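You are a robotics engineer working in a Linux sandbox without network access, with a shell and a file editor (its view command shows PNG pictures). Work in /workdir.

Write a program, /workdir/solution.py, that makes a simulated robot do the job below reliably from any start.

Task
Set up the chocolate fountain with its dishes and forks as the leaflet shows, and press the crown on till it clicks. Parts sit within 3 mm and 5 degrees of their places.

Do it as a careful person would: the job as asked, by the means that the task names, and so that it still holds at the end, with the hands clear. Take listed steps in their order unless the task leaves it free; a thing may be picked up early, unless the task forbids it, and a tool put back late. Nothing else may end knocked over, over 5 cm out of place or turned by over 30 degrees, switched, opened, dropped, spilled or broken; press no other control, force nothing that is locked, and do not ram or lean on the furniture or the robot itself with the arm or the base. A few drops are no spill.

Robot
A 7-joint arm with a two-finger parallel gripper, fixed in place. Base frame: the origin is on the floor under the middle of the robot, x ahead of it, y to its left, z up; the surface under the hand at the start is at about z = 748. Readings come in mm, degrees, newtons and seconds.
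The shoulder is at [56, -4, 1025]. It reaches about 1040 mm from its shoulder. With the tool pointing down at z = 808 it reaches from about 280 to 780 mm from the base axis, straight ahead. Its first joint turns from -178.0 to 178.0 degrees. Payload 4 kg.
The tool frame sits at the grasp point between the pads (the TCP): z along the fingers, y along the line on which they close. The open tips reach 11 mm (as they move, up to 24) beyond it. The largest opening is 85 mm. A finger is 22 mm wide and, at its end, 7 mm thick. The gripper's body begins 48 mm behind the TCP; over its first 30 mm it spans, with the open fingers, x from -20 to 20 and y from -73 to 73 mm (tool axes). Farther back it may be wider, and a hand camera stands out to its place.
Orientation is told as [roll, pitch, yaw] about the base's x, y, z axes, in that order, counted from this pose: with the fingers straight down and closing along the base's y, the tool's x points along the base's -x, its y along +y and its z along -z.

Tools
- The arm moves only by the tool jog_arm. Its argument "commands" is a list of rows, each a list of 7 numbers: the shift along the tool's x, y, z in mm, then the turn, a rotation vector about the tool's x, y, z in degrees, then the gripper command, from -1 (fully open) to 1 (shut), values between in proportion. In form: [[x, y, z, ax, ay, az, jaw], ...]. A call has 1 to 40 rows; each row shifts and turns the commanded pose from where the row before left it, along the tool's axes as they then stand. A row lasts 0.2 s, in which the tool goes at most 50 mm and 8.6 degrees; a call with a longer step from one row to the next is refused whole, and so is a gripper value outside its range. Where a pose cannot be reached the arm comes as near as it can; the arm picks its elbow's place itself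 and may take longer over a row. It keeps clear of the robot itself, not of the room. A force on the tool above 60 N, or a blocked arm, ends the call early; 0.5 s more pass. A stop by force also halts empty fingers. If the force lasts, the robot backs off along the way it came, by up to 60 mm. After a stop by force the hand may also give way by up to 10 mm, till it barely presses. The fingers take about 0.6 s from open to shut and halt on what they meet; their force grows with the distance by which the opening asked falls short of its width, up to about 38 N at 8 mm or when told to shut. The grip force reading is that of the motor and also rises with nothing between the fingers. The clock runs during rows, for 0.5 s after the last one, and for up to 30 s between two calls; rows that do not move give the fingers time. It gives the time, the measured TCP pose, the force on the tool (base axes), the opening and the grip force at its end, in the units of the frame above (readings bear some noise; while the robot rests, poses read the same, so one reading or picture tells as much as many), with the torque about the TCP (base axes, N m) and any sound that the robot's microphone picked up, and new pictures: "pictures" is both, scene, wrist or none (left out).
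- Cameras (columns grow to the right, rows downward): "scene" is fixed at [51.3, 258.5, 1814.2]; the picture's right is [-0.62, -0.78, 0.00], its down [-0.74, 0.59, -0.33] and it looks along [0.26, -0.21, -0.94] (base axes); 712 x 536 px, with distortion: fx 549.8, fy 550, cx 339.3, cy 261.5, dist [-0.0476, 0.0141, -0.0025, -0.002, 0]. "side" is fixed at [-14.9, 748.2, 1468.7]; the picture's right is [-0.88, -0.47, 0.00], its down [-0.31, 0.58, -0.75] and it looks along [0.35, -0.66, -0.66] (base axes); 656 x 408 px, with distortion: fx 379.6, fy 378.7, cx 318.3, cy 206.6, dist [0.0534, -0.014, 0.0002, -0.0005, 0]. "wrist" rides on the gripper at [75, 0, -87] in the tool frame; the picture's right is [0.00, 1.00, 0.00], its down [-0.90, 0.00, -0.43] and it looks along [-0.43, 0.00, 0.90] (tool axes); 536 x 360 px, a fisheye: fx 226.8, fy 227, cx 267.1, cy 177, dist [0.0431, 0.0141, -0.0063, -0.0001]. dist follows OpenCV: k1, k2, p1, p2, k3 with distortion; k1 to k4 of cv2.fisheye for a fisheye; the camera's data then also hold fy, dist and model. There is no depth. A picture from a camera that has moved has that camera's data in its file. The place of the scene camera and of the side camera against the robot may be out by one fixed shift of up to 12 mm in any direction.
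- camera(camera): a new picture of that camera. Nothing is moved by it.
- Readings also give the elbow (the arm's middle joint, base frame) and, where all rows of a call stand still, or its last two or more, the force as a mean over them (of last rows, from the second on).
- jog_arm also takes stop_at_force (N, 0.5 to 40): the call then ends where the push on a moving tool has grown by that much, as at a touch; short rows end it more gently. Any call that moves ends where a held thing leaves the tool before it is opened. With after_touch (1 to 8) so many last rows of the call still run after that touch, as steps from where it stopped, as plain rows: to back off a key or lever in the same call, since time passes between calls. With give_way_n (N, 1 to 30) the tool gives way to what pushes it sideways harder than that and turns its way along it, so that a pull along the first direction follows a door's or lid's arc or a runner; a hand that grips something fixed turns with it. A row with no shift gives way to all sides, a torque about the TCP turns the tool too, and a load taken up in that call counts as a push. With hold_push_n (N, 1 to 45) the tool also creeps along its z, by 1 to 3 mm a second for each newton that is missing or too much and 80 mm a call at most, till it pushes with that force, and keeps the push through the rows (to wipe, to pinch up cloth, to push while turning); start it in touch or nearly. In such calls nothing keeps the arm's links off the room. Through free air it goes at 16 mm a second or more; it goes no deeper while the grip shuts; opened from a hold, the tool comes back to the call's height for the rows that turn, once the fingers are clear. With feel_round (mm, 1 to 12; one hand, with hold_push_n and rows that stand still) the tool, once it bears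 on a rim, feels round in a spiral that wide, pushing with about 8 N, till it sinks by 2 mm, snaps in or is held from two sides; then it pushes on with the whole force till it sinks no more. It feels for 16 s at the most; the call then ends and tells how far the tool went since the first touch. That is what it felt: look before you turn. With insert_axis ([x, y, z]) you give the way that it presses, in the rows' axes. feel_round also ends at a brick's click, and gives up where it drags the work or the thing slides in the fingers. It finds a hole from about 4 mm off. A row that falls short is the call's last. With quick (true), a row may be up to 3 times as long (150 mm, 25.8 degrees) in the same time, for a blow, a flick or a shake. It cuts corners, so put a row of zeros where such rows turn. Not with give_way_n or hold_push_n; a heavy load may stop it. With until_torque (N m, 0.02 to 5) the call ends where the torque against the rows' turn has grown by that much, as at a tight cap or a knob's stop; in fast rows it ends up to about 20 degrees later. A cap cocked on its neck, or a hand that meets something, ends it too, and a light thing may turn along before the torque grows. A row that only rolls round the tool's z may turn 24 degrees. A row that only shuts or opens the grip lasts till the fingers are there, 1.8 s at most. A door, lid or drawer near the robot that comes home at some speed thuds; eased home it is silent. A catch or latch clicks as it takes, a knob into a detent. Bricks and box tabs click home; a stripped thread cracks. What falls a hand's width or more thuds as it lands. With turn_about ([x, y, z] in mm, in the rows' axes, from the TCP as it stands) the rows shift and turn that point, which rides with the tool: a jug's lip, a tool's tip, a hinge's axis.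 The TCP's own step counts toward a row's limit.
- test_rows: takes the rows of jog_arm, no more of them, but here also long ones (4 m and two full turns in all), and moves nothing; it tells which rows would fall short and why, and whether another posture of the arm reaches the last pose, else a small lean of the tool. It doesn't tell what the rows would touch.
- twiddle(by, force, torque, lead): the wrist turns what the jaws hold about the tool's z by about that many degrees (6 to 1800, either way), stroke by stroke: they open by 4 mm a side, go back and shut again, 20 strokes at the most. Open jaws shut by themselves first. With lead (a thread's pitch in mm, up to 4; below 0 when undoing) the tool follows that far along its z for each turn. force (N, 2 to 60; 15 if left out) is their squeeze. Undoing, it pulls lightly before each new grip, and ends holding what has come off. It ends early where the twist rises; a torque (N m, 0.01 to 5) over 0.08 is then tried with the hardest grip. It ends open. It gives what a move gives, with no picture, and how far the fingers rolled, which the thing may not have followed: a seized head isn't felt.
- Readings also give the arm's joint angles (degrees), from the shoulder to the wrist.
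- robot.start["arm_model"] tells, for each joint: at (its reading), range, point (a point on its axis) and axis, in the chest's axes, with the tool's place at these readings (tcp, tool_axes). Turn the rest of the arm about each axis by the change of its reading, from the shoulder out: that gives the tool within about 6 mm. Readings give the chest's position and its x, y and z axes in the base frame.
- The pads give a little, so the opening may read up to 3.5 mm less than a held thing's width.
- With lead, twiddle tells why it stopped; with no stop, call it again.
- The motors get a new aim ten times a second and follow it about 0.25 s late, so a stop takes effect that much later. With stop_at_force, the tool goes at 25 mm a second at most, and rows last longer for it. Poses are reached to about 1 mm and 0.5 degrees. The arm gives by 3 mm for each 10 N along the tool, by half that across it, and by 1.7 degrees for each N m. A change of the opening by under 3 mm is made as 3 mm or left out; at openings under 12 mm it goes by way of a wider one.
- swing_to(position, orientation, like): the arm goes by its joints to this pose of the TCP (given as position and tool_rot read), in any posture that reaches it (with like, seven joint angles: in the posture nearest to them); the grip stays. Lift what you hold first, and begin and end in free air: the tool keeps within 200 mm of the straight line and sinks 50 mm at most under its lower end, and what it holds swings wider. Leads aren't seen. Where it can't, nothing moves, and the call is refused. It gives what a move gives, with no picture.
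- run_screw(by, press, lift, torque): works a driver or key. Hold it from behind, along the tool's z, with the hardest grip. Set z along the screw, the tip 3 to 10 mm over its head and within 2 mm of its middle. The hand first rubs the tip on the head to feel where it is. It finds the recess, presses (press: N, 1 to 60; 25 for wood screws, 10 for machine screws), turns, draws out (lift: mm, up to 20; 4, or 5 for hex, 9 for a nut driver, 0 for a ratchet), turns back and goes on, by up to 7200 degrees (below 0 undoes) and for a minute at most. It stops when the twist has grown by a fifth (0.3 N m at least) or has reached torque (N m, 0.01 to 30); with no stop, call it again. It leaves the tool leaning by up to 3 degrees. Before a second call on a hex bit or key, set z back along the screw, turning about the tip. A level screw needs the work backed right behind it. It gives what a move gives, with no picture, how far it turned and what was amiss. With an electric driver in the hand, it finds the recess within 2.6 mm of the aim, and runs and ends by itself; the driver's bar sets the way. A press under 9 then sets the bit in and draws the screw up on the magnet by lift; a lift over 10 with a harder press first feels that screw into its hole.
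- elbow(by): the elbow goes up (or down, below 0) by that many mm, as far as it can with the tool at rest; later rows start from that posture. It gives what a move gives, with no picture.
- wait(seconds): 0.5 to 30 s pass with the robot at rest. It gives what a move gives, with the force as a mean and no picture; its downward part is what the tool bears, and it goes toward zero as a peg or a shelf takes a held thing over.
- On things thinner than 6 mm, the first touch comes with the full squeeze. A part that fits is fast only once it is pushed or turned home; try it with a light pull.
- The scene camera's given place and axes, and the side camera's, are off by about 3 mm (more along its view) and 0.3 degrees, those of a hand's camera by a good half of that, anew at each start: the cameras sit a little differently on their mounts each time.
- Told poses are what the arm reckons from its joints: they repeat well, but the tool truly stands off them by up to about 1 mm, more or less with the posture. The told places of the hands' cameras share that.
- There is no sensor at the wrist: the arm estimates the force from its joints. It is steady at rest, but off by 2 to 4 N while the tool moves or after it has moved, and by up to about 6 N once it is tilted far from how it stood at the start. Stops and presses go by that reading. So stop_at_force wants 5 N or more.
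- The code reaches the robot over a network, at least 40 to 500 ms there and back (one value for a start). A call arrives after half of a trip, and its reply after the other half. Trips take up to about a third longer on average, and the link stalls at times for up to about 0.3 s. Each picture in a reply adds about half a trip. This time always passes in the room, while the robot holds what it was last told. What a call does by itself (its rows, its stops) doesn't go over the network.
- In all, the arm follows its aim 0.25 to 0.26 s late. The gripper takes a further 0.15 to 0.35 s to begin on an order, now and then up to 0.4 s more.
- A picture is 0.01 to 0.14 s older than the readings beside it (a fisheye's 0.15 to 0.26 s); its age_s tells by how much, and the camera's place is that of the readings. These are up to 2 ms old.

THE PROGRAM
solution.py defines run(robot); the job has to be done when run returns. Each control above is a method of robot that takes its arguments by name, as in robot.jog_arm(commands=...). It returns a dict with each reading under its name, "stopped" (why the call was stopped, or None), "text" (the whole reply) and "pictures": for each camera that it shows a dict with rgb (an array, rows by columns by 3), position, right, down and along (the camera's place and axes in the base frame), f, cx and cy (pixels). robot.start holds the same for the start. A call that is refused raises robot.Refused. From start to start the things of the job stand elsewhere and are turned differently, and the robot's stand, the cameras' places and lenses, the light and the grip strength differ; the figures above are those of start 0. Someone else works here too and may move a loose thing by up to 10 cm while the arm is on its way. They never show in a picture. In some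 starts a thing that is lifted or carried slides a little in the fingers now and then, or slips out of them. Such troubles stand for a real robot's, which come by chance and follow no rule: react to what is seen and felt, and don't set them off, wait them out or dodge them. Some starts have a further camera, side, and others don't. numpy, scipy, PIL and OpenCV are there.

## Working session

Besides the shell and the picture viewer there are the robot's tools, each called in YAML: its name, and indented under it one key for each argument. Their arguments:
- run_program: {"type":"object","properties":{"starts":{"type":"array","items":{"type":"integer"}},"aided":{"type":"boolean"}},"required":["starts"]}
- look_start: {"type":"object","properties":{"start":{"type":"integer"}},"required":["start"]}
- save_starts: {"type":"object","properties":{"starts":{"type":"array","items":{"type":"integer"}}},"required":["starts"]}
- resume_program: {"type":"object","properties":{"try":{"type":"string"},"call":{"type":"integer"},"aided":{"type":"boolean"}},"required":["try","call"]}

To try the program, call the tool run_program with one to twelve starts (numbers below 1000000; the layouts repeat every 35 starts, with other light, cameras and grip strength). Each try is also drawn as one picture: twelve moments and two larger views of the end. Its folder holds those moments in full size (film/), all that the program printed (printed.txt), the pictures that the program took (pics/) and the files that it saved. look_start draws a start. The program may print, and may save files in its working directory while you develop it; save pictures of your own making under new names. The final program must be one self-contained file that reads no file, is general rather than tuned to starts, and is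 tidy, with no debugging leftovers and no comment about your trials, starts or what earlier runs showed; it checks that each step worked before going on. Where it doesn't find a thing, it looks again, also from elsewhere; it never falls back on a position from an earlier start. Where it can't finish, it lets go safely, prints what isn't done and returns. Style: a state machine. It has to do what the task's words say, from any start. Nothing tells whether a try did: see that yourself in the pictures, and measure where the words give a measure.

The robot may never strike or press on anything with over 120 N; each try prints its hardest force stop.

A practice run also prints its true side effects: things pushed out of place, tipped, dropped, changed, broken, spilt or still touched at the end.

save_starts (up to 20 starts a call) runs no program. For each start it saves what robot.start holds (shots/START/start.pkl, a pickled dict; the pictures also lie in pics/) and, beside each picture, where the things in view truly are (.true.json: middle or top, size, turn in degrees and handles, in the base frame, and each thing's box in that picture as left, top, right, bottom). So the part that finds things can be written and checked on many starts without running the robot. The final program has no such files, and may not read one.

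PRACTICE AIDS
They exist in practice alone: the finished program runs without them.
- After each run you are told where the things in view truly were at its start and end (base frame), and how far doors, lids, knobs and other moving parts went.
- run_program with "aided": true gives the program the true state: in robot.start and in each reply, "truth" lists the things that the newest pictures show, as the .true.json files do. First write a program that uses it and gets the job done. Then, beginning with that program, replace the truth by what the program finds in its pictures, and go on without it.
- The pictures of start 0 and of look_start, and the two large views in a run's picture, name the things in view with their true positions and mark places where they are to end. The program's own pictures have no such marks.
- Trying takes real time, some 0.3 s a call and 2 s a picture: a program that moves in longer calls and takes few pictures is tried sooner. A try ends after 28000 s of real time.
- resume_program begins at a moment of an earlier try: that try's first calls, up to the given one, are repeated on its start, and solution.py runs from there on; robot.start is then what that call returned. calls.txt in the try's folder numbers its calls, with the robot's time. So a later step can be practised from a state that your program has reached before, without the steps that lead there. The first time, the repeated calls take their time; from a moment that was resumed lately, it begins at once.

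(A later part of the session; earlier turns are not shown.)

run_program:
  starts: [1030,1033,1034,1035,1036,1037,1038,1039,1040,1041,1042,1043]
  aided: true

```text
start 1030: the program ran to its end; ended at 1068 s after 524 calls; force stops 0; side effects: none; picture: runs/025_start1030/film.png
truly, at the start (base frame, mm): chocolate fountain base middle [412.0, 38.0, 786.0], turned -90.0 degrees; fountain basin middle [469.0, 422.0, 775.0], turned -86.0 degrees; spiral auger middle [512.0, -262.0, 825.0], turned -90.0 degrees; fountain tower middle [512.0, -172.0, 828.0], turned -90.0 degrees; large fountain tier middle [330.0, 283.0, 776.0], turned -86.0 degrees; middle fountain tier middle [269.0, 406.0, 775.0], turned 15.0 degrees; small fountain tier middle [497.0, 275.0, 773.0], turned -86.0 degrees; strawberry dish middle [317.0, -295.0, 780.0], turned -90.0 degrees; marshmallow dish middle [248.0, -184.0, 774.0], turned -95.0 degrees; banana dish middle [296.0, -392.0, 780.0], turned -42.0 degrees; fudge dish middle [317.0, -229.0, 780.0], turned -90.0 degrees; blue dipping fork middle [417.0, -361.0, 814.0], turned -90.0 degrees; green dipping fork middle [417.0, -229.0, 814.0], turned -90.0 degrees; orange dipping fork middle [417.0, -163.0, 814.0], turned -90.0 degrees; purple dipping fork middle [417.0, -295.0, 814.0], turned -90.0 degrees; fountain crown middle [512.0, -352.0, 772.0], turned -90.0 degrees
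truly, at the end (base frame, mm): chocolate fountain base middle [412.0, 38.0, 786.0], turned -90.0 degrees; fountain basin middle [452.0, 38.0, 819.0], turned -146.0 degrees; spiral auger middle [452.0, 38.0, 873.0], turned -53.0 degrees; fountain tower middle [451.0, 37.0, 876.0], turned -65.0 degrees; large fountain tier middle [451.0, 37.0, 854.0], turned -139.0 degrees; middle fountain tier middle [450.0, 37.0, 886.0], turned -37.0 degrees; small fountain tier middle [451.0, 38.0, 917.0], turned -108.0 degrees; strawberry dish middle [327.0, 134.0, 776.0], turned 15.0 degrees; marshmallow dish middle [326.0, 71.0, 776.0], turned 62.0 degrees; banana dish middle [327.0, 5.0, 776.0], turned 63.0 degrees; fudge dish middle [326.0, -59.0, 776.0], turned -52.0 degrees; blue dipping fork middle [400.0, 146.0, 816.0], turned -23.0 degrees; green dipping fork middle [474.0, 146.0, 816.0], turned -35.0 degrees; orange dipping fork middle [474.0, -70.0, 816.0], turned -76.0 degrees; purple dipping fork middle [400.0, -70.0, 816.0], turned -69.0 degrees; fountain crown middle [451.0, 37.0, 948.0], turned -46.0 degrees
The fountain is set up.

start 1033: the program ran to its end; ended at 924 s after 509 calls; force stops 0; side effects: none; picture: runs/025_start1033/film.png
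truly, at the start (base frame, mm): chocolate fountain base middle [229.0, 495.0, 786.0], turned -45.0 degrees; fountain basin middle [24.0, 799.0, 775.0], turned -45.0 degrees; spiral auger middle [512.0, 354.0, 825.0], turned -45.0 degrees; fountain tower middle [448.0, 417.0, 828.0], turned -45.0 degrees; large fountain tier middle [11.0, 602.0, 776.0], turned -45.0 degrees; middle fountain tier middle [-101.0, 700.0, 775.0], turned -45.0 degrees; small fountain tier middle [141.0, 707.0, 773.0], turned -45.0 degrees; strawberry dish middle [438.0, 91.0, 780.0], turned 139.0 degrees; marshmallow dish middle [304.0, 286.0, 780.0], turned -45.0 degrees; banana dish middle [332.0, 159.0, 774.0], turned -120.0 degrees; fudge dish middle [351.0, 239.0, 780.0], turned -45.0 degrees; blue dipping fork middle [515.0, 217.0, 814.0], turned -45.0 degrees; green dipping fork middle [421.0, 310.0, 814.0], turned -45.0 degrees; orange dipping fork middle [375.0, 357.0, 814.0], turned -45.0 degrees; purple dipping fork middle [468.0, 263.0, 814.0], turned -45.0 degrees; fountain crown middle [575.0, 290.0, 772.0], turned -45.0 degrees
truly, at the end (base frame, mm): chocolate fountain base middle [229.0, 495.0, 786.0], turned -45.0 degrees; fountain basin middle [258.0, 523.0, 819.0], turned -61.0 degrees; spiral auger middle [257.0, 523.0, 873.0], turned -15.0 degrees; fountain tower middle [258.0, 524.0, 876.0], turned -30.0 degrees; large fountain tier middle [258.0, 524.0, 854.0], turned -66.0 degrees; middle fountain tier middle [258.0, 524.0, 886.0], turned -78.0 degrees; small fountain tier middle [259.0, 525.0, 917.0], turned -60.0 degrees; strawberry dish middle [101.0, 502.0, 776.0], turned -132.0 degrees; marshmallow dish middle [146.0, 457.0, 776.0], turned 0.0 degrees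; banana dish middle [191.0, 412.0, 776.0], turned -56.0 degrees; fudge dish middle [237.0, 367.0, 776.0], turned 24.0 degrees; blue dipping fork middle [144.0, 563.0, 816.0], turned 15.0 degrees; green dipping fork middle [196.0, 615.0, 816.0], turned -6.0 degrees; orange dipping fork middle [349.0, 463.0, 816.0], turned -30.0 degrees; purple dipping fork middle [297.0, 410.0, 816.0], turned -16.0 degrees; fountain crown middle [258.0, 524.0, 948.0], turned 1.0 degrees
The fountain is set up.

start 1034: the program ran to its end; ended at 932 s after 530 calls; force stops 0; side effects: none; picture: runs/025_start1034/film.png
truly, at the start (base frame, mm): chocolate fountain base middle [300.0, 424.0, 786.0], turned -45.0 degrees; fountain basin middle [84.0, 734.0, 775.0], turned -45.0 degrees; spiral auger middle [577.0, 277.0, 825.0], turned -42.0 degrees; fountain tower middle [509.0, 337.0, 828.0], turned -42.0 degrees; large fountain tier middle [70.0, 538.0, 776.0], turned -45.0 degrees; middle fountain tier middle [-41.0, 636.0, 775.0], turned -45.0 degrees; small fountain tier middle [201.0, 642.0, 773.0], turned -45.0 degrees; strawberry dish middle [472.0, 109.0, 780.0], turned -42.0 degrees; marshmallow dish middle [373.0, 197.0, 780.0], turned -42.0 degrees; banana dish middle [487.0, 5.0, 775.0], turned 167.0 degrees; fudge dish middle [423.0, 153.0, 780.0], turned -42.0 degrees; blue dipping fork middle [588.0, 140.0, 814.0], turned -42.0 degrees; green dipping fork middle [489.0, 228.0, 814.0], turned -42.0 degrees; orange dipping fork middle [440.0, 272.0, 814.0], turned -42.0 degrees; purple dipping fork middle [538.0, 184.0, 814.0], turned -42.0 degrees; fountain crown middle [644.0, 217.0, 772.0], turned -42.0 degrees
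truly, at the end (base frame, mm): chocolate fountain base middle [300.0, 424.0, 786.0], turned -45.0 degrees; fountain basin middle [328.0, 452.0, 819.0], turned -76.0 degrees; spiral auger middle [328.0, 452.0, 873.0], turned -12.0 degrees; fountain tower middle [327.0, 452.0, 876.0], turned -48.0 degrees; large fountain tier middle [327.0, 452.0, 854.0], turned -74.0 degrees; middle fountain tier middle [328.0, 452.0, 886.0], turned -84.0 degrees; small fountain tier middle [328.0, 452.0, 917.0], turned -55.0 degrees; strawberry dish middle [172.0, 431.0, 776.0], turned 49.0 degrees; marshmallow dish middle [216.0, 385.0, 776.0], turned -79.0 degrees; banana dish middle [262.0, 342.0, 776.0], turned -118.0 degrees; fudge dish middle [307.0, 295.0, 776.0], turned 19.0 degrees; blue dipping fork middle [215.0, 492.0, 816.0], turned 18.0 degrees; green dipping fork middle [267.0, 545.0, 816.0], turned -7.0 degrees; orange dipping fork middle [420.0, 392.0, 816.0], turned -35.0 degrees; purple dipping fork middle [368.0, 339.0, 816.0], turned -20.0 degrees; fountain crown middle [327.0, 452.0, 948.0], turned -7.0 degrees
The fountain is set up.

start 1035: the program ran to its end; ended at 1029 s after 533 calls; force stops 0; side effects: none; picture: runs/025_start1035/film.png
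truly, at the start (base frame, mm): chocolate fountain base middle [412.0, 38.0, 786.0], turned -90.0 degrees; fountain basin middle [470.0, 409.0, 775.0], turned -87.0 degrees; spiral auger middle [512.0, -262.0, 825.0], turned -90.0 degrees; fountain tower middle [296.0, -155.0, 828.0], turned -139.0 degrees; large fountain tier middle [330.0, 271.0, 776.0], turned -87.0 degrees; middle fountain tier middle [311.0, 418.0, 775.0], turned -87.0 degrees; small fountain tier middle [497.0, 263.0, 773.0], turned -87.0 degrees; strawberry dish middle [317.0, -295.0, 780.0], turned -90.0 degrees; marshmallow dish middle [247.0, -248.0, 774.0], turned -11.0 degrees; banana dish middle [317.0, -361.0, 780.0], turned -90.0 degrees; fudge dish middle [317.0, -229.0, 780.0], turned -90.0 degrees; blue dipping fork middle [417.0, -361.0, 814.0], turned -90.0 degrees; green dipping fork middle [417.0, -229.0, 814.0], turned -90.0 degrees; orange dipping fork middle [417.0, -163.0, 814.0], turned -90.0 degrees; purple dipping fork middle [417.0, -295.0, 814.0], turned -90.0 degrees; fountain crown middle [250.0, -334.0, 766.0], turned 165.0 degrees
truly, at the end (base frame, mm): chocolate fountain base middle [412.0, 38.0, 786.0], turned -90.0 degrees; fountain basin middle [452.0, 38.0, 819.0], turned -151.0 degrees; spiral auger middle [452.0, 38.0, 873.0], turned -37.0 degrees; fountain tower middle [451.0, 37.0, 876.0], turned -83.0 degrees; large fountain tier middle [450.0, 37.0, 854.0], turned -74.0 degrees; middle fountain tier middle [451.0, 37.0, 886.0], turned -136.0 degrees; small fountain tier middle [451.0, 37.0, 917.0], turned -108.0 degrees; strawberry dish middle [327.0, 135.0, 776.0], turned 23.0 degrees; marshmallow dish middle [327.0, 70.0, 776.0], turned -48.0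 degrees; banana dish middle [327.0, 5.0, 776.0], turned 22.0 degrees; fudge dish middle [327.0, -58.0, 776.0], turned -60.0 degrees; blue dipping fork middle [400.0, 146.0, 816.0], turned -23.0 degrees; green dipping fork middle [474.0, 146.0, 816.0], turned -37.0 degrees; orange dipping fork middle [474.0, -70.0, 816.0], turned -91.0 degrees; purple dipping fork middle [400.0, -70.0, 816.0], turned -68.0 degrees; fountain crown middle [451.0, 37.0, 948.0], turned -165.0 degrees
The fountain is set up.

start 1036: the program ran to its end; ended at 990 s after 530 calls; force stops 0; side effects: none; picture: runs/025_start1036/film.png
truly, at the start (base frame, mm): chocolate fountain base middle [300.0, 354.0, 786.0], turned -45.0 degrees; fountain basin middle [94.0, 658.0, 775.0], turned -45.0 degrees; spiral auger middle [583.0, 212.0, 825.0], turned -45.0 degrees; fountain tower middle [519.0, 276.0, 828.0], turned -45.0 degrees; large fountain tier middle [82.0, 461.0, 776.0], turned -45.0 degrees; middle fountain tier middle [-30.0, 559.0, 775.0], turned -45.0 degrees; small fountain tier middle [212.0, 566.0, 773.0], turned -45.0 degrees; strawberry dish middle [468.0, 51.0, 780.0], turned -45.0 degrees; marshmallow dish middle [336.0, 138.0, 780.0], turned -83.0 degrees; banana dish middle [515.0, 4.0, 780.0], turned -45.0 degrees; fudge dish middle [421.0, 98.0, 780.0], turned -45.0 degrees; blue dipping fork middle [585.0, 75.0, 814.0], turned -45.0 degrees; green dipping fork middle [492.0, 168.0, 814.0], turned -45.0 degrees; orange dipping fork middle [445.0, 215.0, 814.0], turned -45.0 degrees; purple dipping fork middle [539.0, 122.0, 814.0], turned -45.0 degrees; fountain crown middle [646.0, 149.0, 772.0], turned -45.0 degrees
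truly, at the end (base frame, mm): chocolate fountain base middle [300.0, 354.0, 786.0], turned -45.0 degrees; fountain basin middle [328.0, 382.0, 819.0], turned -83.0 degrees; spiral auger middle [328.0, 381.0, 873.0], turned -15.0 degrees; fountain tower middle [329.0, 382.0, 876.0], turned -22.0 degrees; large fountain tier middle [329.0, 382.0, 854.0], turned -76.0 degrees; middle fountain tier middle [328.0, 383.0, 886.0], turned -90.0 degrees; small fountain tier middle [328.0, 382.0, 917.0], turned -68.0 degrees; strawberry dish middle [171.0, 361.0, 776.0], turned 14.0 degrees; marshmallow dish middle [216.0, 315.0, 776.0], turned -121.0 degrees; banana dish middle [262.0, 270.0, 776.0], turned 68.0 degrees; fudge dish middle [308.0, 225.0, 776.0], turned 8.0 degrees; blue dipping fork middle [215.0, 422.0, 816.0], turned 14.0 degrees; green dipping fork middle [267.0, 474.0, 816.0], turned -2.0 degrees; orange dipping fork middle [420.0, 321.0, 816.0], turned -31.0 degrees; purple dipping fork middle [368.0, 269.0, 816.0], turned -23.0 degrees; fountain crown middle [329.0, 382.0, 948.0], turned -15.0 degrees
The strawberry dish cannot be gripped where it lies.
The fountain is set up.

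start 1037: the program ran to its end; ended at 868 s after 509 calls; force stops 0; side effects: none; picture: runs/025_start1037/film.png
truly, at the start (base frame, mm): chocolate fountain base middle [229.0, 424.0, 786.0], turned -45.0 degrees; fountain basin middle [13.0, 726.0, 775.0], turned -46.0 degrees; spiral auger middle [512.0, 283.0, 825.0], turned -45.0 degrees; fountain tower middle [448.0, 346.0, 828.0], turned -45.0 degrees; large fountain tier middle [-2.0, 530.0, 776.0], turned -46.0 degrees; middle fountain tier middle [-113.0, 629.0, 775.0], turned -46.0 degrees; small fountain tier middle [129.0, 633.0, 773.0], turned -46.0 degrees; strawberry dish middle [416.0, 72.0, 780.0], turned -107.0 degrees; marshmallow dish middle [304.0, 215.0, 780.0], turned -45.0 degrees; banana dish middle [322.0, 94.0, 768.0], turned 125.0 degrees; fudge dish middle [351.0, 168.0, 780.0], turned -45.0 degrees; blue dipping fork middle [515.0, 146.0, 814.0], turned -45.0 degrees; green dipping fork middle [421.0, 239.0, 814.0], turned -45.0 degrees; orange dipping fork middle [375.0, 286.0, 814.0], turned -45.0 degrees; purple dipping fork middle [468.0, 192.0, 814.0], turned -45.0 degrees; fountain crown middle [576.0, 219.0, 772.0], turned -45.0 degrees
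truly, at the end (base frame, mm): chocolate fountain base middle [229.0, 424.0, 786.0], turned -45.0 degrees; fountain basin middle [257.0, 452.0, 819.0], turned -69.0 degrees; spiral auger middle [257.0, 452.0, 873.0], turned -12.0 degrees; fountain tower middle [257.0, 451.0, 876.0], turned 7.0 degrees; large fountain tier middle [256.0, 451.0, 854.0], turned -76.0 degrees; middle fountain tier middle [256.0, 451.0, 886.0], turned -77.0 degrees; small fountain tier middle [257.0, 451.0, 917.0], turned -61.0 degrees; strawberry dish middle [100.0, 432.0, 776.0], turned -17.0 degrees; marshmallow dish middle [145.0, 386.0, 776.0], turned 31.0 degrees; banana dish middle [191.0, 341.0, 776.0], turned -153.0 degrees; fudge dish middle [236.0, 295.0, 776.0], turned 23.0 degrees; blue dipping fork middle [144.0, 492.0, 816.0], turned 24.0 degrees; green dipping fork middle [197.0, 544.0, 816.0], turned -1.0 degrees; orange dipping fork middle [349.0, 392.0, 816.0], turned -37.0 degrees; purple dipping fork middle [297.0, 339.0, 816.0], turned -16.0 degrees; fountain crown middle [257.0, 451.0, 948.0], turned 0.0 degrees
The fountain is set up.

start 1038: the program ran to its end; ended at 903 s after 534 calls; force stops 0; side effects: none; picture: runs/025_start1038/film.png
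truly, at the start (base frame, mm): chocolate fountain base middle [264.0, 460.0, 786.0], turned -45.0 degrees; fountain basin middle [35.0, 772.0, 775.0], turned -42.0 degrees; spiral auger middle [547.0, 318.0, 825.0], turned -45.0 degrees; fountain tower middle [484.0, 382.0, 828.0], turned -45.0 degrees; large fountain tier middle [32.0, 575.0, 776.0], turned -42.0 degrees; middle fountain tier middle [-84.0, 667.0, 775.0], turned -42.0 degrees; small fountain tier middle [157.0, 686.0, 773.0], turned -42.0 degrees; strawberry dish middle [433.0, 157.0, 780.0], turned -45.0 degrees; marshmallow dish middle [339.0, 250.0, 780.0], turned -45.0 degrees; banana dish middle [479.0, 35.0, 775.0], turned 88.0 degrees; fudge dish middle [386.0, 204.0, 780.0], turned -45.0 degrees; blue dipping fork middle [550.0, 181.0, 814.0], turned -45.0 degrees; green dipping fork middle [457.0, 274.0, 814.0], turned -45.0 degrees; orange dipping fork middle [410.0, 321.0, 814.0], turned -45.0 degrees; purple dipping fork middle [503.0, 228.0, 814.0], turned -45.0 degrees; fountain crown middle [611.0, 255.0, 772.0], turned -45.0 degrees
truly, at the end (base frame, mm): chocolate fountain base middle [264.0, 460.0, 786.0], turned -45.0 degrees; fountain basin middle [294.0, 488.0, 819.0], turned -58.0 degrees; spiral auger middle [293.0, 488.0, 873.0], turned -7.0 degrees; fountain tower middle [293.0, 487.0, 876.0], turned -91.0 degrees; large fountain tier middle [293.0, 486.0, 854.0], turned -65.0 degrees; middle fountain tier middle [293.0, 487.0, 886.0], turned -78.0 degrees; small fountain tier middle [294.0, 486.0, 917.0], turned -57.0 degrees; strawberry dish middle [136.0, 467.0, 776.0], turned 37.0 degrees; marshmallow dish middle [181.0, 421.0, 776.0], turned -97.0 degrees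; banana dish middle [226.0, 377.0, 776.0], turned -132.0 degrees; fudge dish middle [272.0, 331.0, 776.0], turned 23.0 degrees; blue dipping fork middle [180.0, 527.0, 816.0], turned -2.0 degrees; green dipping fork middle [232.0, 580.0, 816.0], turned -7.0 degrees; orange dipping fork middle [385.0, 427.0, 816.0], turned -37.0 degrees; purple dipping fork middle [332.0, 375.0, 816.0], turned -24.0 degrees; fountain crown middle [293.0, 487.0, 948.0], turned -1.0 degrees
The fountain is set up.

start 1039: the program ran to its end; ended at 1052 s after 544 calls; force stops 0; side effects: none; picture: runs/025_start1039/film.png
truly, at the start (base frame, mm): chocolate fountain base middle [335.0, 460.0, 786.0], turned -45.0 degrees; fountain basin middle [118.0, 763.0, 775.0], turned -43.0 degrees; spiral auger middle [618.0, 318.0, 825.0], turned -45.0 degrees; fountain tower middle [554.0, 382.0, 828.0], turned -45.0 degrees; large fountain tier middle [114.0, 566.0, 776.0], turned -43.0 degrees; middle fountain tier middle [-31.0, 617.0, 775.0], turned 16.0 degrees; small fountain tier middle [239.0, 676.0, 773.0], turned -43.0 degrees; strawberry dish middle [419.0, 185.0, 780.0], turned 20.0 degrees; marshmallow dish middle [382.0, 256.0, 780.0], turned -122.0 degrees; banana dish middle [541.0, 82.0, 780.0], turned 143.0 degrees; fudge dish middle [459.0, 100.0, 774.0], turned 128.0 degrees; blue dipping fork middle [621.0, 181.0, 814.0], turned -45.0 degrees; green dipping fork middle [527.0, 275.0, 814.0], turned -45.0 degrees; orange dipping fork middle [481.0, 321.0, 814.0], turned -45.0 degrees; purple dipping fork middle [574.0, 228.0, 814.0], turned -45.0 degrees; fountain crown middle [682.0, 255.0, 772.0], turned -45.0 degrees
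truly, at the end (base frame, mm): chocolate fountain base middle [335.0, 460.0, 786.0], turned -45.0 degrees; fountain basin middle [363.0, 487.0, 819.0], turned -73.0 degrees; spiral auger middle [363.0, 488.0, 873.0], turned -13.0 degrees; fountain tower middle [363.0, 487.0, 876.0], turned -22.0 degrees; large fountain tier middle [362.0, 486.0, 854.0], turned -72.0 degrees; middle fountain tier middle [363.0, 487.0, 886.0], turned -21.0 degrees; small fountain tier middle [363.0, 488.0, 917.0], turned -56.0 degrees; strawberry dish middle [206.0, 467.0, 776.0], turned 95.0 degrees; marshmallow dish middle [251.0, 422.0, 776.0], turned -168.0 degrees; banana dish middle [296.0, 376.0, 776.0], turned -120.0 degrees; fudge dish middle [343.0, 331.0, 776.0], turned 149.0 degrees; blue dipping fork middle [250.0, 527.0, 816.0], turned 8.0 degrees; green dipping fork middle [303.0, 580.0, 816.0], turned -8.0 degrees; orange dipping fork middle [455.0, 427.0, 816.0], turned -36.0 degrees; purple dipping fork middle [403.0, 375.0, 816.0], turned -23.0 degrees; fountain crown middle [363.0, 487.0, 948.0], turned -7.0 degrees
The fountain is set up.

start 1040: the program ran to its end; ended at 989 s after 508 calls; force stops 0; side effects: none; picture: runs/025_start1040/film.png
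truly, at the start (base frame, mm): chocolate fountain base middle [300.0, 495.0, 786.0], turned -45.0 degrees; fountain basin middle [85.0, 802.0, 775.0], turned -46.0 degrees; spiral auger middle [583.0, 354.0, 825.0], turned -45.0 degrees; fountain tower middle [519.0, 417.0, 828.0], turned -45.0 degrees; large fountain tier middle [70.0, 606.0, 776.0], turned -46.0 degrees; middle fountain tier middle [-83.0, 685.0, 775.0], turned -152.0 degrees; small fountain tier middle [201.0, 709.0, 773.0], turned -46.0 degrees; strawberry dish middle [468.0, 193.0, 780.0], turned -45.0 degrees; marshmallow dish middle [343.0, 284.0, 780.0], turned -59.0 degrees; banana dish middle [432.0, 127.0, 774.0], turned 15.0 degrees; fudge dish middle [514.0, 97.0, 780.0], turned 1.0 degrees; blue dipping fork middle [585.0, 217.0, 814.0], turned -45.0 degrees; green dipping fork middle [492.0, 310.0, 814.0], turned -45.0 degrees; orange dipping fork middle [445.0, 357.0, 814.0], turned -45.0 degrees; purple dipping fork middle [539.0, 263.0, 814.0], turned -45.0 degrees; fountain crown middle [646.0, 290.0, 772.0], turned -45.0 degrees
truly, at the end (base frame, mm): chocolate fountain base middle [300.0, 495.0, 786.0], turned -45.0 degrees; fountain basin middle [329.0, 523.0, 819.0], turned -76.0 degrees; spiral auger middle [328.0, 523.0, 873.0], turned -29.0 degrees; fountain tower middle [329.0, 522.0, 876.0], turned -30.0 degrees; large fountain tier middle [329.0, 522.0, 854.0], turned -75.0 degrees; middle fountain tier middle [329.0, 522.0, 886.0], turned 166.0 degrees; small fountain tier middle [329.0, 522.0, 917.0], turned -60.0 degrees; strawberry dish middle [172.0, 502.0, 776.0], turned 30.0 degrees; marshmallow dish middle [216.0, 456.0, 776.0], turned -111.0 degrees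; banana dish middle [262.0, 412.0, 776.0], turned 90.0 degrees; fudge dish middle [307.0, 366.0, 776.0], turned 38.0 degrees; blue dipping fork middle [215.0, 563.0, 816.0], turned 6.0 degrees; green dipping fork middle [267.0, 615.0, 816.0], turned -15.0 degrees; orange dipping fork middle [420.0, 463.0, 816.0], turned -37.0 degrees; purple dipping fork middle [367.0, 410.0, 816.0], turned -25.0 degrees; fountain crown middle [329.0, 522.0, 948.0], turned -7.0 degrees
The fountain is set up.

start 1041: the program ran to its end; ended at 993 s after 548 calls; force stops 0; side effects: none; picture: runs/025_start1041/film.png
truly, at the start (base frame, mm): chocolate fountain base middle [370.0, 354.0, 786.0], turned -45.0 degrees; fountain basin middle [165.0, 658.0, 775.0], turned -45.0 degrees; spiral auger middle [653.0, 212.0, 825.0], turned -45.0 degrees; fountain tower middle [590.0, 276.0, 828.0], turned -45.0 degrees; large fountain tier middle [153.0, 461.0, 776.0], turned -45.0 degrees; middle fountain tier middle [-35.0, 560.0, 770.0], turned 4.0 degrees; small fountain tier middle [283.0, 566.0, 773.0], turned -45.0 degrees; strawberry dish middle [539.0, 51.0, 780.0], turned -45.0 degrees; marshmallow dish middle [445.0, 144.0, 780.0], turned -45.0 degrees; banana dish middle [585.0, 4.0, 780.0], turned -45.0 degrees; fudge dish middle [492.0, 98.0, 780.0], turned -45.0 degrees; blue dipping fork middle [656.0, 75.0, 814.0], turned -45.0 degrees; green dipping fork middle [563.0, 169.0, 814.0], turned -45.0 degrees; orange dipping fork middle [516.0, 215.0, 814.0], turned -45.0 degrees; purple dipping fork middle [609.0, 122.0, 814.0], turned -45.0 degrees; fountain crown middle [717.0, 149.0, 772.0], turned -45.0 degrees
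truly, at the end (base frame, mm): chocolate fountain base middle [370.0, 354.0, 786.0], turned -45.0 degrees; fountain basin middle [398.0, 382.0, 819.0], turned -82.0 degrees; spiral auger middle [398.0, 382.0, 873.0], turned -24.0 degrees; fountain tower middle [398.0, 382.0, 876.0], turned -33.0 degrees; large fountain tier middle [399.0, 383.0, 854.0], turned -73.0 degrees; middle fountain tier middle [399.0, 382.0, 886.0], turned -55.0 degrees; small fountain tier middle [399.0, 382.0, 917.0], turned -63.0 degrees; strawberry dish middle [241.0, 361.0, 776.0], turned 52.0 degrees; marshmallow dish middle [287.0, 316.0, 776.0], turned -76.0 degrees; banana dish middle [332.0, 271.0, 776.0], turned 68.0 degrees; fudge dish middle [378.0, 225.0, 776.0], turned 0.0 degrees; blue dipping fork middle [285.0, 422.0, 816.0], turned 7.0 degrees; green dipping fork middle [338.0, 474.0, 816.0], turned 0.0 degrees; orange dipping fork middle [491.0, 321.0, 816.0], turned -31.0 degrees; purple dipping fork middle [438.0, 269.0, 816.0], turned -22.0 degrees; fountain crown middle [398.0, 382.0, 948.0], turned -23.0 degrees
The fountain is set up.

start 1042: the program ran to its end; ended at 925 s after 537 calls; force stops 0; side effects: none; picture: runs/025_start1042/film.png
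truly, at the start (base frame, mm): chocolate fountain base middle [335.0, 530.0, 786.0], turned -45.0 degrees; fountain basin middle [127.0, 821.0, 775.0], turned -43.0 degrees; spiral auger middle [618.0, 389.0, 825.0], turned -45.0 degrees; fountain tower middle [554.0, 453.0, 828.0], turned -45.0 degrees; large fountain tier middle [122.0, 624.0, 776.0], turned -43.0 degrees; middle fountain tier middle [-73.0, 732.0, 770.0], turned -102.0 degrees; small fountain tier middle [248.0, 733.0, 773.0], turned -43.0 degrees; strawberry dish middle [503.0, 228.0, 780.0], turned -45.0 degrees; marshmallow dish middle [373.0, 313.0, 780.0], turned 128.0 degrees; banana dish middle [550.0, 181.0, 780.0], turned -45.0 degrees; fudge dish middle [561.0, 95.0, 768.0], turned -25.0 degrees; blue dipping fork middle [621.0, 252.0, 814.0], turned -45.0 degrees; green dipping fork middle [528.0, 345.0, 814.0], turned -45.0 degrees; orange dipping fork middle [481.0, 392.0, 814.0], turned -45.0 degrees; purple dipping fork middle [574.0, 298.0, 814.0], turned -45.0 degrees; fountain crown middle [682.0, 325.0, 772.0], turned -45.0 degrees
truly, at the end (base frame, mm): chocolate fountain base middle [335.0, 530.0, 786.0], turned -45.0 degrees; fountain basin middle [365.0, 558.0, 819.0], turned -66.0 degrees; spiral auger middle [364.0, 558.0, 873.0], turned -11.0 degrees; fountain tower middle [365.0, 558.0, 876.0], turned -61.0 degrees; large fountain tier middle [364.0, 557.0, 854.0], turned -65.0 degrees; middle fountain tier middle [364.0, 558.0, 886.0], turned -156.0 degrees; small fountain tier middle [364.0, 558.0, 917.0], turned -57.0 degrees; strawberry dish middle [207.0, 538.0, 776.0], turned 27.0 degrees; marshmallow dish middle [252.0, 492.0, 776.0], turned 75.0 degrees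; banana dish middle [298.0, 447.0, 776.0], turned 68.0 degrees; fudge dish middle [343.0, 401.0, 776.0], turned -3.0 degrees; blue dipping fork middle [250.0, 598.0, 816.0], turned 7.0 degrees; green dipping fork middle [303.0, 651.0, 816.0], turned -14.0 degrees; orange dipping fork middle [455.0, 498.0, 816.0], turned -39.0 degrees; purple dipping fork middle [403.0, 445.0, 816.0], turned -24.0 degrees; fountain crown middle [365.0, 558.0, 948.0], turned -7.0 degrees
The middle tier has left the fingers.
The fountain is set up.

start 1043: the program ran to its end; ended at 833 s after 508 calls; force stops 0; side effects: none; picture: runs/025_start1043/film.png
truly, at the start (base frame, mm): chocolate fountain base middle [335.0, 389.0, 786.0], turned -45.0 degrees; fountain basin middle [122.0, 683.0, 775.0], turned -42.0 degrees; spiral auger middle [618.0, 248.0, 825.0], turned -45.0 degrees; fountain tower middle [554.0, 311.0, 828.0], turned -45.0 degrees; large fountain tier middle [120.0, 486.0, 776.0], turned -42.0 degrees; middle fountain tier middle [3.0, 578.0, 775.0], turned -42.0 degrees; small fountain tier middle [244.0, 598.0, 773.0], turned -42.0 degrees; strawberry dish middle [448.0, 40.0, 774.0], turned 130.0 degrees; marshmallow dish middle [385.0, 164.0, 780.0], turned -59.0 degrees; banana dish middle [550.0, 40.0, 780.0], turned -45.0 degrees; fudge dish middle [457.0, 133.0, 780.0], turned -45.0 degrees; blue dipping fork middle [621.0, 111.0, 814.0], turned -45.0 degrees; green dipping fork middle [527.0, 204.0, 814.0], turned -45.0 degrees; orange dipping fork middle [481.0, 251.0, 814.0], turned -45.0 degrees; purple dipping fork middle [574.0, 157.0, 814.0], turned -45.0 degrees; fountain crown middle [682.0, 184.0, 772.0],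 turned -45.0 degrees
truly, at the end (base frame, mm): chocolate fountain base middle [335.0, 389.0, 786.0], turned -45.0 degrees; fountain basin middle [363.0, 417.0, 819.0], turned -71.0 degrees; spiral auger middle [363.0, 417.0, 873.0], turned -14.0 degrees; fountain tower middle [363.0, 418.0, 876.0], turned -20.0 degrees; large fountain tier middle [363.0, 418.0, 854.0], turned -80.0 degrees; middle fountain tier middle [363.0, 419.0, 886.0], turned -92.0 degrees; small fountain tier middle [363.0, 419.0, 917.0], turned -63.0 degrees; strawberry dish middle [206.0, 397.0, 776.0], turned -159.0 degrees; marshmallow dish middle [251.0, 351.0, 776.0], turned -97.0 degrees; banana dish middle [296.0, 306.0, 776.0], turned 52.0 degrees; fudge dish middle [342.0, 261.0, 776.0], turned -15.0 degrees; blue dipping fork middle [250.0, 457.0, 816.0], turned 8.0 degrees; green dipping fork middle [303.0, 509.0, 816.0], turned -1.0 degrees; orange dipping fork middle [455.0, 357.0, 816.0], turned -32.0 degrees; purple dipping fork middle [403.0, 304.0, 816.0], turned -15.0 degrees; fountain crown middle [363.0, 418.0, 948.0], turned -15.0 degrees
The fountain is set up.
```

```bash
cd /workdir; python dev/sum.py runs/025* | cut -c1-170
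```

```text
== runs/025_start1030
 v12 measure 0.55 [55. 54.] [ 17.5 383.6  15. ] tilt 0.0 ERR [ 0.7 -0.7  3. ] truetilt 0
FIND_PART basin -> TAKE t=91 call 30 cpu 51 J3 -6.8
 v31 held 0.58 foot change [-0.2 -0.1 -3.3] swing 0.0 ERR [-1.1 -0.6  0.6] truetilt 0
CARRY tower -> INSERT t=250 call 111 cpu 68 J3 6.9
 v50 seated middle tier 0.34 [ -1.4  -0.4 124.4] tilt 0.0 ERR [-0.5 -0.6  1.2] truetilt 0
CHECK middle tier -> NEXT_PART t=429 call 193 cpu 86 J3 33.3
 v133 seated purple fork 0.33 [ -52.6 -107.7   16.3] tilt 0.0 ERR [-0.9 -0.2 -0.7] truetilt 1
FINAL_CHECK purple fork -> FINISH t=1064 call 523 cpu 120 J3 -6.9
== runs/025_start1033
 v50 seated middle tier 0.35 [ -0.8  -0.8 123.1] tilt 0.0 ERR [-0.9 -1.5 -0.1] truetilt 0
CHECK middle tier -> NEXT_PART t=360 call 177 cpu 83 J3 0.9
 v touches 4
INSERT crown -> CHECK t=480 call 245 cpu 98 J3 -2.1
 v71 held 0.78 foot change [-2.   0.1 -2.8] swing 1.5 ERR [-1.  -1.6 -0.2] truetilt 0
CARRY fudge dish -> INSERT t=534 call 277 cpu 100 J3 -2.4
 v95 held 0.73 foot change [-0.3  0.7  4.5] swing 0.5 ERR [-0.2 -1.3 -0.2] truetilt 1
CARRY strawberry dish -> INSERT t=690 call 371 cpu 110 J3 0.1
 v133 seated green fork 0.18 [ 22.9 106.8  15.5] tilt 0.0 ERR [ 1.4 -0.8 -1.5] truetilt 1
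 v133 seated purple fork 0.31 [ -53.4 -108.3   15.3] tilt 0.0 ERR [-0.8 -1.5 -1.7] truetilt 1
FINAL_CHECK purple fork -> FINISH t=921 call 508 cpu 115 J3 -7.6
== runs/025_start1034
 v3 tray True 0.62 [325.8 452.2 744.3] 45.0 ERR [-2.4 -0.1 -3.7]
 v3 tray True 0.64 [326.9 451.  744.2] 44.9 ERR [-1.4 -1.3 -3.8]
 v3 tray True 0.62 [327.6 450.1 744.3] 44.9 ERR [-0.8 -2.1 -3.7]
FIND_TRAY  -> SURVEY t=22 call 11 cpu 1 J3 -24.4
 v16 held 0.61 foot change [ 0.4 -0.  -0.2] swing 0.0 ERR [ 0.  -2.5  0.1] truetilt 0
INSERT basin -> CHECK t=118 call 49 cpu 56 J3 -4.7
 v37 measure 0.40 [61. 55.  3.] [-121.8  241.    13. ] tilt 0.0 ERR [-10.4 -54.7   1.5] truetilt 0
TAKE large tier -> FIND_PART t=254 call 124 cpu 74 J3 -0.8
 v39 measure 0.06 [6. 6.] [-122.9  238.7   15.3] tilt 8.4 ERR [ -8.8 -54.8   3.6] truetilt 0
FIND_PART large tier -> FIND_PART t=274 call 137 cpu 76 J3 -4.5
 v47 held 0.42 foot change [-0.  -0.2  0.1] swing 0.2 ERR [-0.3 -1.7 -0.1] truetilt 0
 v47 tray True 0.41 [327.5 450.6 747.9] 45.0 ERR [-0.8 -1.7 -0.1]
CARRY large tier -> INSERT t=310 call 154 cpu 85 J3 -1.8
 v48 held 0.44 foot change [ 0.  0. -0.] swing 0.1 ERR [-0.3 -1.9 -0. ] truetilt 0
INSERT large tier -> CHECK t=328 call 163 cpu 85 J3 -3.8
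 v55 held 0.50 foot change [-2.  -0.3 -3.9] swing 2.2 ERR [ 0.1 -1.3  1.5] truetilt 3
CARRY middle tier -> INSERT t=376 call 189 cpu 92 J3 -3.6
 v58 seated middle tier 0.32 [ -0.3   0.2 123.8] tilt 0.0 ERR [-1.1 -0.7  0.6] truetilt 0
CHECK middle tier -> NEXT_PART t=395 call 201 cpu 93 J3 -4.8
 v66 seated small tier 0.35 [ -0.3  -0.5 157. ] tilt 0.0 ERR [-0.5 -1.   1.2] truetilt 0
CHECK small tier -> NEXT_PART t=449 call 230 cpu 102 J3 -4.0
 v69 measure 0.41 [39. 42. 41.] [  57.8 -390.4   13.7] tilt 0.0 ERR [-0.1 -1.   1.7] truetilt 0
TAKE crown -> CARRY t=477 call 247 cpu 107 J3 6.7
 v71 held 0.56 foot change [-1.5  0.2  4.8] swing 3.0 ERR [0.7 0.3 1.4] truetilt 3
CARRY crown -> INSERT t=487 call 250 cpu 108 J3 -4.6
 v93 search strawberry dish 0.59 [-143.2 -349.6    9.1] tilt 2.6 ERR [ 1.2 -5.5 -2.6] truetilt 0
TAKE marshmallow dish -> CARRY t=644 call 350 cpu 117 J3 8.7
 v141 seated purple fork 0.26 [ -52.  -107.6   15.6] tilt 0.0 ERR [-1.3 -0.9 -1.4] truetilt 1
FINAL_CHECK purple fork -> FINISH t=930 call 529 cpu 125 J3 -2.5
== runs/025_start1035
 v12 measure 0.56 [54. 58.] [ 19.1 370.7  14.9] tilt 0.0 ERR [1.7 0.9 2.9] truetilt 0
FIND_PART basin -> TAKE t=91 call 31 cpu 52 J3 -16.5
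 v13 measure 0.56 [54. 57. 59.] [ 18.9 370.7  15.1] tilt 0.0 ERR [1.5 0.9 3.1] truetilt 0
TAKE basin -> CARRY t=112 call 41 cpu 57 J3 -1.2
 v touches 2
INSERT large tier -> CHECK t=333 call 150 cpu 79 J3 57.4
 v47 held 0.57 foot change [-1.5  0.4 -6.5] swing 1.2 ERR [ 0.   0.8 -1.4] truetilt 1
CARRY middle tier -> INSERT t=387 call 177 cpu 87 J3 26.4
 v touches 3
INSERT middle tier -> CHECK t=411 call 191 cpu 87 J3 29.6
 v touches 4
INSERT crown -> CHECK t=554 call 270 cpu 103 J3 -38.7
 v133 seated purple fork 0.34 [ -52.3 -109.2   16. ] tilt 0.0 ERR [ 1.  -0.5 -1. ] truetilt 1
FINAL_CHECK purple fork -> FINISH t=1026 call 532 cpu 119 J3 0.3
== runs/025_start1036
 v12 measure 0.56 [56. 55.] [ 30.8 359.7  15.2] tilt 0.0 ERR [-0.2 -0.7  3.2] truetilt 0
FIND_PART basin -> TAKE t=82 call 29 cpu 50 J3 -3.3
 v13 measure 0.54 [52. 57. 53.] [ 30.5 359.5  15. ] tilt 0.0 ERR [-0.3 -1.1  3. ] truetilt 0
TAKE basin -> CARRY t=103 call 40 cpu 55 J3 -3.8
 v36 measure 0.59 [65. 54.] [-118.   230.3   14.4] tilt 0.0 ERR [-0.8 -0.3  2.9] truetilt 0
FIND_PART large tier -> TAKE t=252 call 123 cpu 66 J3 -14.7
 v93 measure 0.38 [76. 77.  0.] [-135.4 -332.9   13.3] tilt 0.0 ERR [-77.6 -32.7   1.6] truetilt 0
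TAKE strawberry dish -> FIND_PART t=662 call 347 cpu 105 J3 1.5
 v95 measure 0.00 [0. 0.] [-135.4 -332.9   13.3] tilt 0.0 ERR [-77.6 -32.7   1.6] truetilt 0
FIND_PART strawberry dish -> FIND_PART t=679 call 359 cpu 107 J3 14.1
 v100 ## The strawberry dish cannot be gripped where it lies.
TAKE strawberry dish -> FIND_PART t=685 call 363 cpu 120 J3 10.4
 v143 seated purple fork 0.35 [ -52.4 -107.9   16. ] tilt 0.0 ERR [-1.2 -0.3 -1. ] truetilt 1
FINAL_CHECK purple fork -> FINISH t=987 call 529 cpu 133 J3 -20.9
== runs/025_start1037
 v3 tray True 0.64 [255.5 454.9 747.6] 45.1 ERR [-1.7  2.6 -0.4]
 v3 tray True 0.71 [254.3 453.  747.1] 45.0 ERR [-3.   0.7 -0.9]
 v3 tray True 0.67 [254.8 451.2 747.2] 45.1 ERR [-2.4 -1.1 -0.8]
FIND_TRAY  -> SURVEY t=18 call 9 cpu 1 J3 -29.2
 v12 measure 0.60 [64. 56.] [ 21.5 365.5  15.4] tilt 0.0 ERR [-0.6  0.2  3.4] truetilt 0
FIND_PART basin -> TAKE t=78 call 28 cpu 50 J3 -8.9
 v13 measure 0.51 [56. 51. 44.] [ 21.2 364.8  14.9] tilt 0.0 ERR [-0.3 -0.5  2.9] truetilt 0
TAKE basin -> CARRY t=99 call 40 cpu 55 J3 -1.6
 v50 seated middle tier 0.30 [ -2.3  -0.6 124.3] tilt 0.0 ERR [-0.9  0.7  1.1] truetilt 0
CHECK middle tier -> NEXT_PART t=356 call 186 cpu 82 J3 -11.1
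 v133 seated fudge dish 0.35 [-126.4  -96.     7.8] tilt 0.0 ERR [-0.9  0.4  0.1] truetilt 0
 v133 seated green fork 0.21 [ 21.8 107.7  15.8] tilt 0.0 ERR [-1.1  0.2 -1.2] truetilt 1
 v133 seated purple fork 0.34 [ -52.7 -108.8   16.6] tilt 0.0 ERR [-0.8 -0.6 -0.4] truetilt 0
FINAL_CHECK purple fork -> FINISH t=865 call 508 cpu 111 J3 -10.4
== runs/025_start1038
 v50 seated middle tier 0.32 [ -0.5  -1.2 123.5] tilt 0.0 ERR [-0.2  0.3  0.3] truetilt 0
CHECK middle tier -> NEXT_PART t=373 call 192 cpu 86 J3 -8.4
 v63 held 0.56 foot change [ 1.2 -0.1 -3. ] swing 5.2 ERR [-0.7  1.3  0.2] truetilt 6
CARRY crown -> INSERT t=465 call 244 cpu 101 J3 -11.9
 v133 seated fudge dish 0.34 [-126.9  -95.4    7.2] tilt 0.0 ERR [-1.5  0.2 -0.5] truetilt 0
 v133 seated green fork 0.00 None
 v133 seated orange fork 0.00 None
 v133 seated purple fork 0.32 [ -52.6 -109.3   15.7] tilt 0.0 ERR [ 0.8 -1.  -1.3] truetilt 2
FINAL_CHECK purple fork -> FINISH t=901 call 533 cpu 116 J3 -9.3
== runs/025_start1039
 v3 tray True 0.63 [362.3 488.7 744.3] 45.1 ERR [-0.9  0.4 -3.7]
 v3 tray True 0.62 [361.9 488.4 743.9] 45.1 ERR [-1.3 -0.  -4.1]
 v3 tray True 0.62 [361.5 487.  744. ] 45.2 ERR [-1.7 -1.4 -4. ]
FIND_TRAY  -> SURVEY t=26 call 11 cpu 1 J3 -4.9
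 v13 measure 0.41 [57. 55.  7.] [ 21.9 366.4  14.1] tilt 0.0 ERR [14.1 34.2  2.1] truetilt 0
TAKE basin -> FIND_PART t=104 call 36 cpu 54 J3 3.3
 v15 measure 0.07 [6. 8.] [ 25.9 366.1  15.7] tilt 0.0 ERR [17.1 36.8  3.7] truetilt 0
FIND_PART basin -> FIND_PART t=123 call 48 cpu 56 J3 8.0
 v47 tray True 0.41 [362.5 487.7 748.1] 45.1 ERR [-0.7 -0.7  0.1]
CARRY large tier -> INSERT t=345 call 161 cpu 79 J3 9.1
 v58 seated middle tier 0.29 [ -0.8   0.  123.3] tilt 0.0 ERR [-1.2  0.1  0.1] truetilt 1
CHECK middle tier -> NEXT_PART t=437 call 206 cpu 88 J3 -2.8
 v66 seated small tier 0.35 [ -1.5  -0.1 156.8] tilt 0.0 ERR [-0.5 -0.4  1.1] truetilt 0
CHECK small tier -> NEXT_PART t=500 call 236 cpu 98 J3 -3.9
 v72 held 0.43 foot change [0.  0.  0.1] swing 0.1 ERR [-0.2 -1.4 -1. ] truetilt 0
 v touches 5
INSERT crown -> CHECK t=578 call 281 cpu 102 J3 -4.4
 v132 measure 0.58 [52. 65.] [ -35.3 -329.    14.7] tilt 1.7 ERR [-2.6  1.2 -0.3] truetilt 0
FIND_PART purple fork -> TAKE t=992 call 511 cpu 116 J3 7.2
 v141 seated fudge dish 0.37 [-127.1  -95.7    7.8] tilt 0.0 ERR [-2.7 -0.9  0.1] truetilt 0
 v141 seated green fork 0.51 [ 21.5 108.2  15.5] tilt 0.0 ERR [-2.3 -0.7 -1.5] truetilt 1
 v141 seated purple fork 0.27 [ -52.7 -108.3   16. ] tilt 0.0 ERR [-1.3 -1.  -1. ] truetilt 0
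FINAL_CHECK purple fork -> FINISH t=1048 call 543 cpu 118 J3 -4.2
== runs/025_start1040
 v3 tray True 0.67 [328.4 525.6 745.8] 44.9 ERR [ 0.1  2.3 -2.2]
FIND_TRAY  -> SURVEY t=24 call 10 cpu 1 J3 -12.3
 v12 measure 0.57 [59. 55.] [ 24.6 369.1  15. ] tilt 0.0 ERR [ 0.6 -0.1  3. ] truetilt 0
FIND_PART basin -> TAKE t=89 call 30 cpu 49 J3 2.5
 v13 measure 0.53 [58. 55. 46.] [ 24.5 368.9  14.9] tilt 0.0 ERR [ 0.7 -0.3  2.9] truetilt 0
TAKE basin -> CARRY t=112 call 41 cpu 54 J3 2.8
 v touches 2
INSERT tower -> CHECK t=254 call 115 cpu 66 J3 6.4
 v64 jog 237 sf8 [ -2.9  -2.1 223.8] tilt 170.0 F [-0.5, 0.5, -4.4] w 38.8 stopped in row 5: the force on the tool changed by as much a {'heard': 'snap'}
 v touches 2
INSERT crown -> CHECK t=519 call 245 cpu 101 J3 1.1
 v130 seated purple fork 0.29 [ -52.5 -107.6   15.5] tilt 0.0 ERR [ 1.1 -0.4 -1.5] truetilt 1
CHECK purple fork -> NEXT_PART t=975 call 500 cpu 113 J3 -8.2
 v133 seated green fork 0.22 [ 22.  108.   15.1] tilt 0.0 ERR [ 1.3 -0.1 -1.9] truetilt 1
 v133 seated purple fork 0.31 [ -52.3 -109.    15.9] tilt 0.0 ERR [ 2.  -1.1 -1.1] truetilt 1
FINAL_CHECK purple fork -> FINISH t=986 call 507 cpu 114 J3 -8.9
== runs/025_start1041
 v3 tray True 0.62 [395.8 383.4 747.3] 45.3 ERR [-2.3  1.  -0.7]
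FIND_TRAY  -> SURVEY t=22 call 10 cpu 1 J3 -25.6
 v32 held 0.63 foot change [-0.5 -0.   0.2] swing 0.0 ERR [-2.3  0.6  0.3] truetilt 0
INSERT tower -> CHECK t=232 call 110 cpu 68 J3 -4.3
TAKE large tier -> FIND_PART t=265 call 125 cpu 75 J3 -51.6
 v42 tray True 0.38 [397.7 382.2 748.7] 45.3 ERR [-0.4 -0.2  0.7]
CARRY large tier -> INSERT t=318 call 147 cpu 83 J3 -27.2
 v43 tray True 0.41 [398.4 382.  748.8] 45.2 ERR [ 0.3 -0.4  0.8]
 v touches 2
INSERT large tier -> CHECK t=338 call 157 cpu 84 J3 -29.6
 v53 seated middle tier 0.31 [ -0.8   0.5 124.3] tilt 0.0 ERR [-2.   0.7  1.1] truetilt 0
CHECK middle tier -> NEXT_PART t=414 call 199 cpu 92 J3 -4.1
 v touches 6
INSERT crown -> CHECK t=547 call 278 cpu 107 J3 -6.8
 v69 seated crown 0.43 [  0.1  -0.  190.8] tilt 0.0 ERR [-2.3  0.1  1.8] truetilt 0
CHECK crown -> NEXT_PART t=554 call 283 cpu 107 J3 -7.3
 v79 measure 0.78 [76. 79.] [-135.6 -397.9   13.2] tilt 0.0 ERR [-0.2  2.7  1.5] truetilt 0
FIND_PART banana dish -> TAKE t=625 call 329 cpu 109 J3 0.1
 v80 measure 0.77 [78. 77. 75.] [-135.7 -398.    13. ] tilt 0.0 ERR [-0.2  2.6  1.3] truetilt 0
 v80 search strawberry dish 0.58 [-137.3 -325.     7.5] tilt 3.8 ERR [-6.6  4.5 -4.3] truetilt 0
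TAKE banana dish -> CARRY t=640 call 338 cpu 111 J3 5.6
 v103 measure 0.58 [53. 64.] [ -38.  -263.7   15.3] tilt 1.7 ERR [-2.6  1.8  0.2] truetilt 0
FIND_PART green fork -> TAKE t=777 call 420 cpu 117 J3 -2.8
 v136 seated green fork 0.53 [ 21.9 108.6  16.1] tilt 0.0 ERR [-2.7  0.5 -0.9] truetilt 2
 v136 seated purple fork 0.31 [ -52.  -107.6   15.4] tilt 0.0 ERR [-0.7  1.1 -1.6] truetilt 1
FINAL_CHECK purple fork -> FINISH t=990 call 547 cpu 121 J3 -13.2
== runs/025_start1042
 v46 jog 167 {} [-195.2  432.7   81.2] tilt 158.2 F [1.9, -1.1, 0.6] w 0.0 stopped in row 4: the held thing left the tool; the commande
 v46 ## The middle tier has left the fingers.
 v46 jog 167 {} [-195.2  432.7   81.2] tilt 158.2 F [1.9, -1.1, 0.6] w 0.0 stopped in row 4: the held thing left the tool; the commande
TAKE middle tier -> FIND_PART t=323 call 168 cpu 81 J3 -3.9
 v48 measure 0.18 [15. 21.] [-186.   434.3   30.5] tilt 0.0 ERR [-0.8  1.9 23.3] truetilt 9
FIND_PART middle tier -> FIND_PART t=335 call 179 cpu 82 J3 -7.0
 v59 seated middle tier 0.32 [  0.5  -0.8 123.9] tilt 0.0 ERR [ 0.9 -0.6  0.7] truetilt 0
CHECK middle tier -> NEXT_PART t=389 call 207 cpu 91 J3 -9.3
 v69 measure 0.40 [39. 40.] [  59.2 -390.5   11. ] tilt 0.0 ERR [ 0.3 -0.8 -1. ] truetilt 0
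FIND_PART crown -> TAKE t=450 call 241 cpu 102 J3 7.1
 v104 held 0.73 foot change [-0.3  0.1  3.5] swing 0.2 ERR [ 0.5 -0.3 -0.5] truetilt 1
CARRY strawberry dish -> INSERT t=686 call 385 cpu 117 J3 -20.6
 v142 seated green fork 0.00 None
 v142 seated purple fork 0.32 [ -52.1 -107.9   15.6] tilt 0.0 ERR [ 0.7  0.2 -1.4] truetilt 1
FINAL_CHECK purple fork -> FINISH t=923 call 536 cpu 123 J3 -5.3
== runs/025_start1043
 v3 tray True 0.63 [361.9 419.5 747.5] 44.6 ERR [-1.6  2.4 -0.5]
 v3 tray True 0.58 [360.6 418.8 746.8] 44.7 ERR [-2.8  1.7 -1.2]
FIND_TRAY  -> SURVEY t=17 call 9 cpu 1 J3 -20.2
 v39 held 0.43 foot change [-0.2 -0.   0.2] swing 0.3 ERR [-1.6 -0.4  0.1] truetilt 0
 v39 tray True 0.37 [361.6 418.2 748.1] 44.7 ERR [-1.8  1.   0.1]
CARRY large tier -> INSERT t=257 call 135 cpu 75 J3 -7.2
 v40 held 0.42 foot change [0.3 0.  0. ] swing 0.3 ERR [-1.3 -1.2  0.2] truetilt 0
 v40 tray True 0.38 [361.9 417.8 748.3] 44.7 ERR [-1.5  0.7  0.3]
INSERT large tier -> CHECK t=270 call 141 cpu 75 J3 -8.2
 v47 held 0.38 foot change [-0.2  0.   0. ] swing 0.2 ERR [-1.6 -0.9 -0.9] truetilt 1
CARRY middle tier -> INSERT t=317 call 168 cpu 83 J3 -1.9
 v48 held 0.39 foot change [ 0.1  0.1 -0. ] swing 0.1 ERR [-1.3 -1.  -0.7] truetilt 1
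INSERT middle tier -> CHECK t=331 call 176 cpu 83 J3 -0.6
 v50 seated middle tier 0.26 [ -0.5   1.4 123.5] tilt 0.0 ERR [-1.6 -0.1  0.3] truetilt 0
CHECK middle tier -> NEXT_PART t=336 call 181 cpu 84 J3 -1.9
 v55 held 0.43 foot change [-0.  -0.2  0.2] swing 0.2 ERR [-1.1 -0.4  0.6] truetilt 0
CARRY small tier -> INSERT t=374 call 201 cpu 92 J3 -1.6
 v58 seated small tier 0.31 [ -0.7   0.9 156.6] tilt 0.0 ERR [-1.3  0.3  0.9] truetilt 0
CHECK small tier -> NEXT_PART t=390 call 212 cpu 93 J3 -3.6
 v60 measure 0.39 [39. 39.] [  62.3 -390.3   12.7] tilt 0.0 ERR [-1.2  0.8  0.7] truetilt 0
FIND_PART crown -> TAKE t=398 call 217 cpu 93 J3 5.5
 v61 measure 0.37 [38. 38. 35.] [  62.4 -390.3   13. ] tilt 0.0 ERR [-1.1  0.9  1. ] truetilt 0
TAKE crown -> CARRY t=414 call 226 cpu 98 J3 7.3
 v106 tray True 0.42 [360.8 417.4 747.9] 44.9 ERR [-2.5  0.2 -0.1]
 v106 seated green fork 0.35 [ 21.3 108.8  16.4] tilt 0.0 ERR [-3.8  0.5 -0.6] truetilt 1
CHECK green fork -> NEXT_PART t=682 call 406 cpu 113 J3 -10.2
 v111 tray True 0.54 [361.  417.1 748. ] 44.7 ERR [-2.4 -0.  -0. ]
CARRY blue fork -> INSERT t=718 call 427 cpu 113 J3 -16.3
 v112 tray True 0.52 [361.2 416.8 748.1] 44.6 ERR [-2.3 -0.3  0.1]
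INSERT blue fork -> CHECK t=729 call 433 cpu 113 J3 -17.1
 v122 seated orange fork 0.29 [  21.7 -107.5   16.5] tilt 0.0 ERR [-0.9  0.1 -0.5] truetilt 1
CHECK orange fork -> NEXT_PART t=780 call 470 cpu 115 J3 -0.2
 v130 seated purple fork 0.34 [ -51.6 -108.    16. ] tilt 0.0 ERR [-1.1  1.3 -1. ] truetilt 1
CHECK purple fork -> NEXT_PART t=822 call 500 cpu 116 J3 -2.3
 v133 seated fudge dish 0.36 [-126.9  -94.9    7.6] tilt 0.0 ERR [-3.1 -0.4 -0.1] truetilt 0
 v133 seated orange fork 0.34 [  21.8 -108.2   15.7] tilt 0.0 ERR [-1.3 -0.9 -1.3] truetilt 1
 v133 seated purple fork 0.19 [ -51.6 -108.2   15.8] tilt 0.0 ERR [-1.3  0.3 -1.2] truetilt 1
FINAL_CHECK purple fork -> FINISH t=830 call 507 cpu 116 J3 -1.3
```

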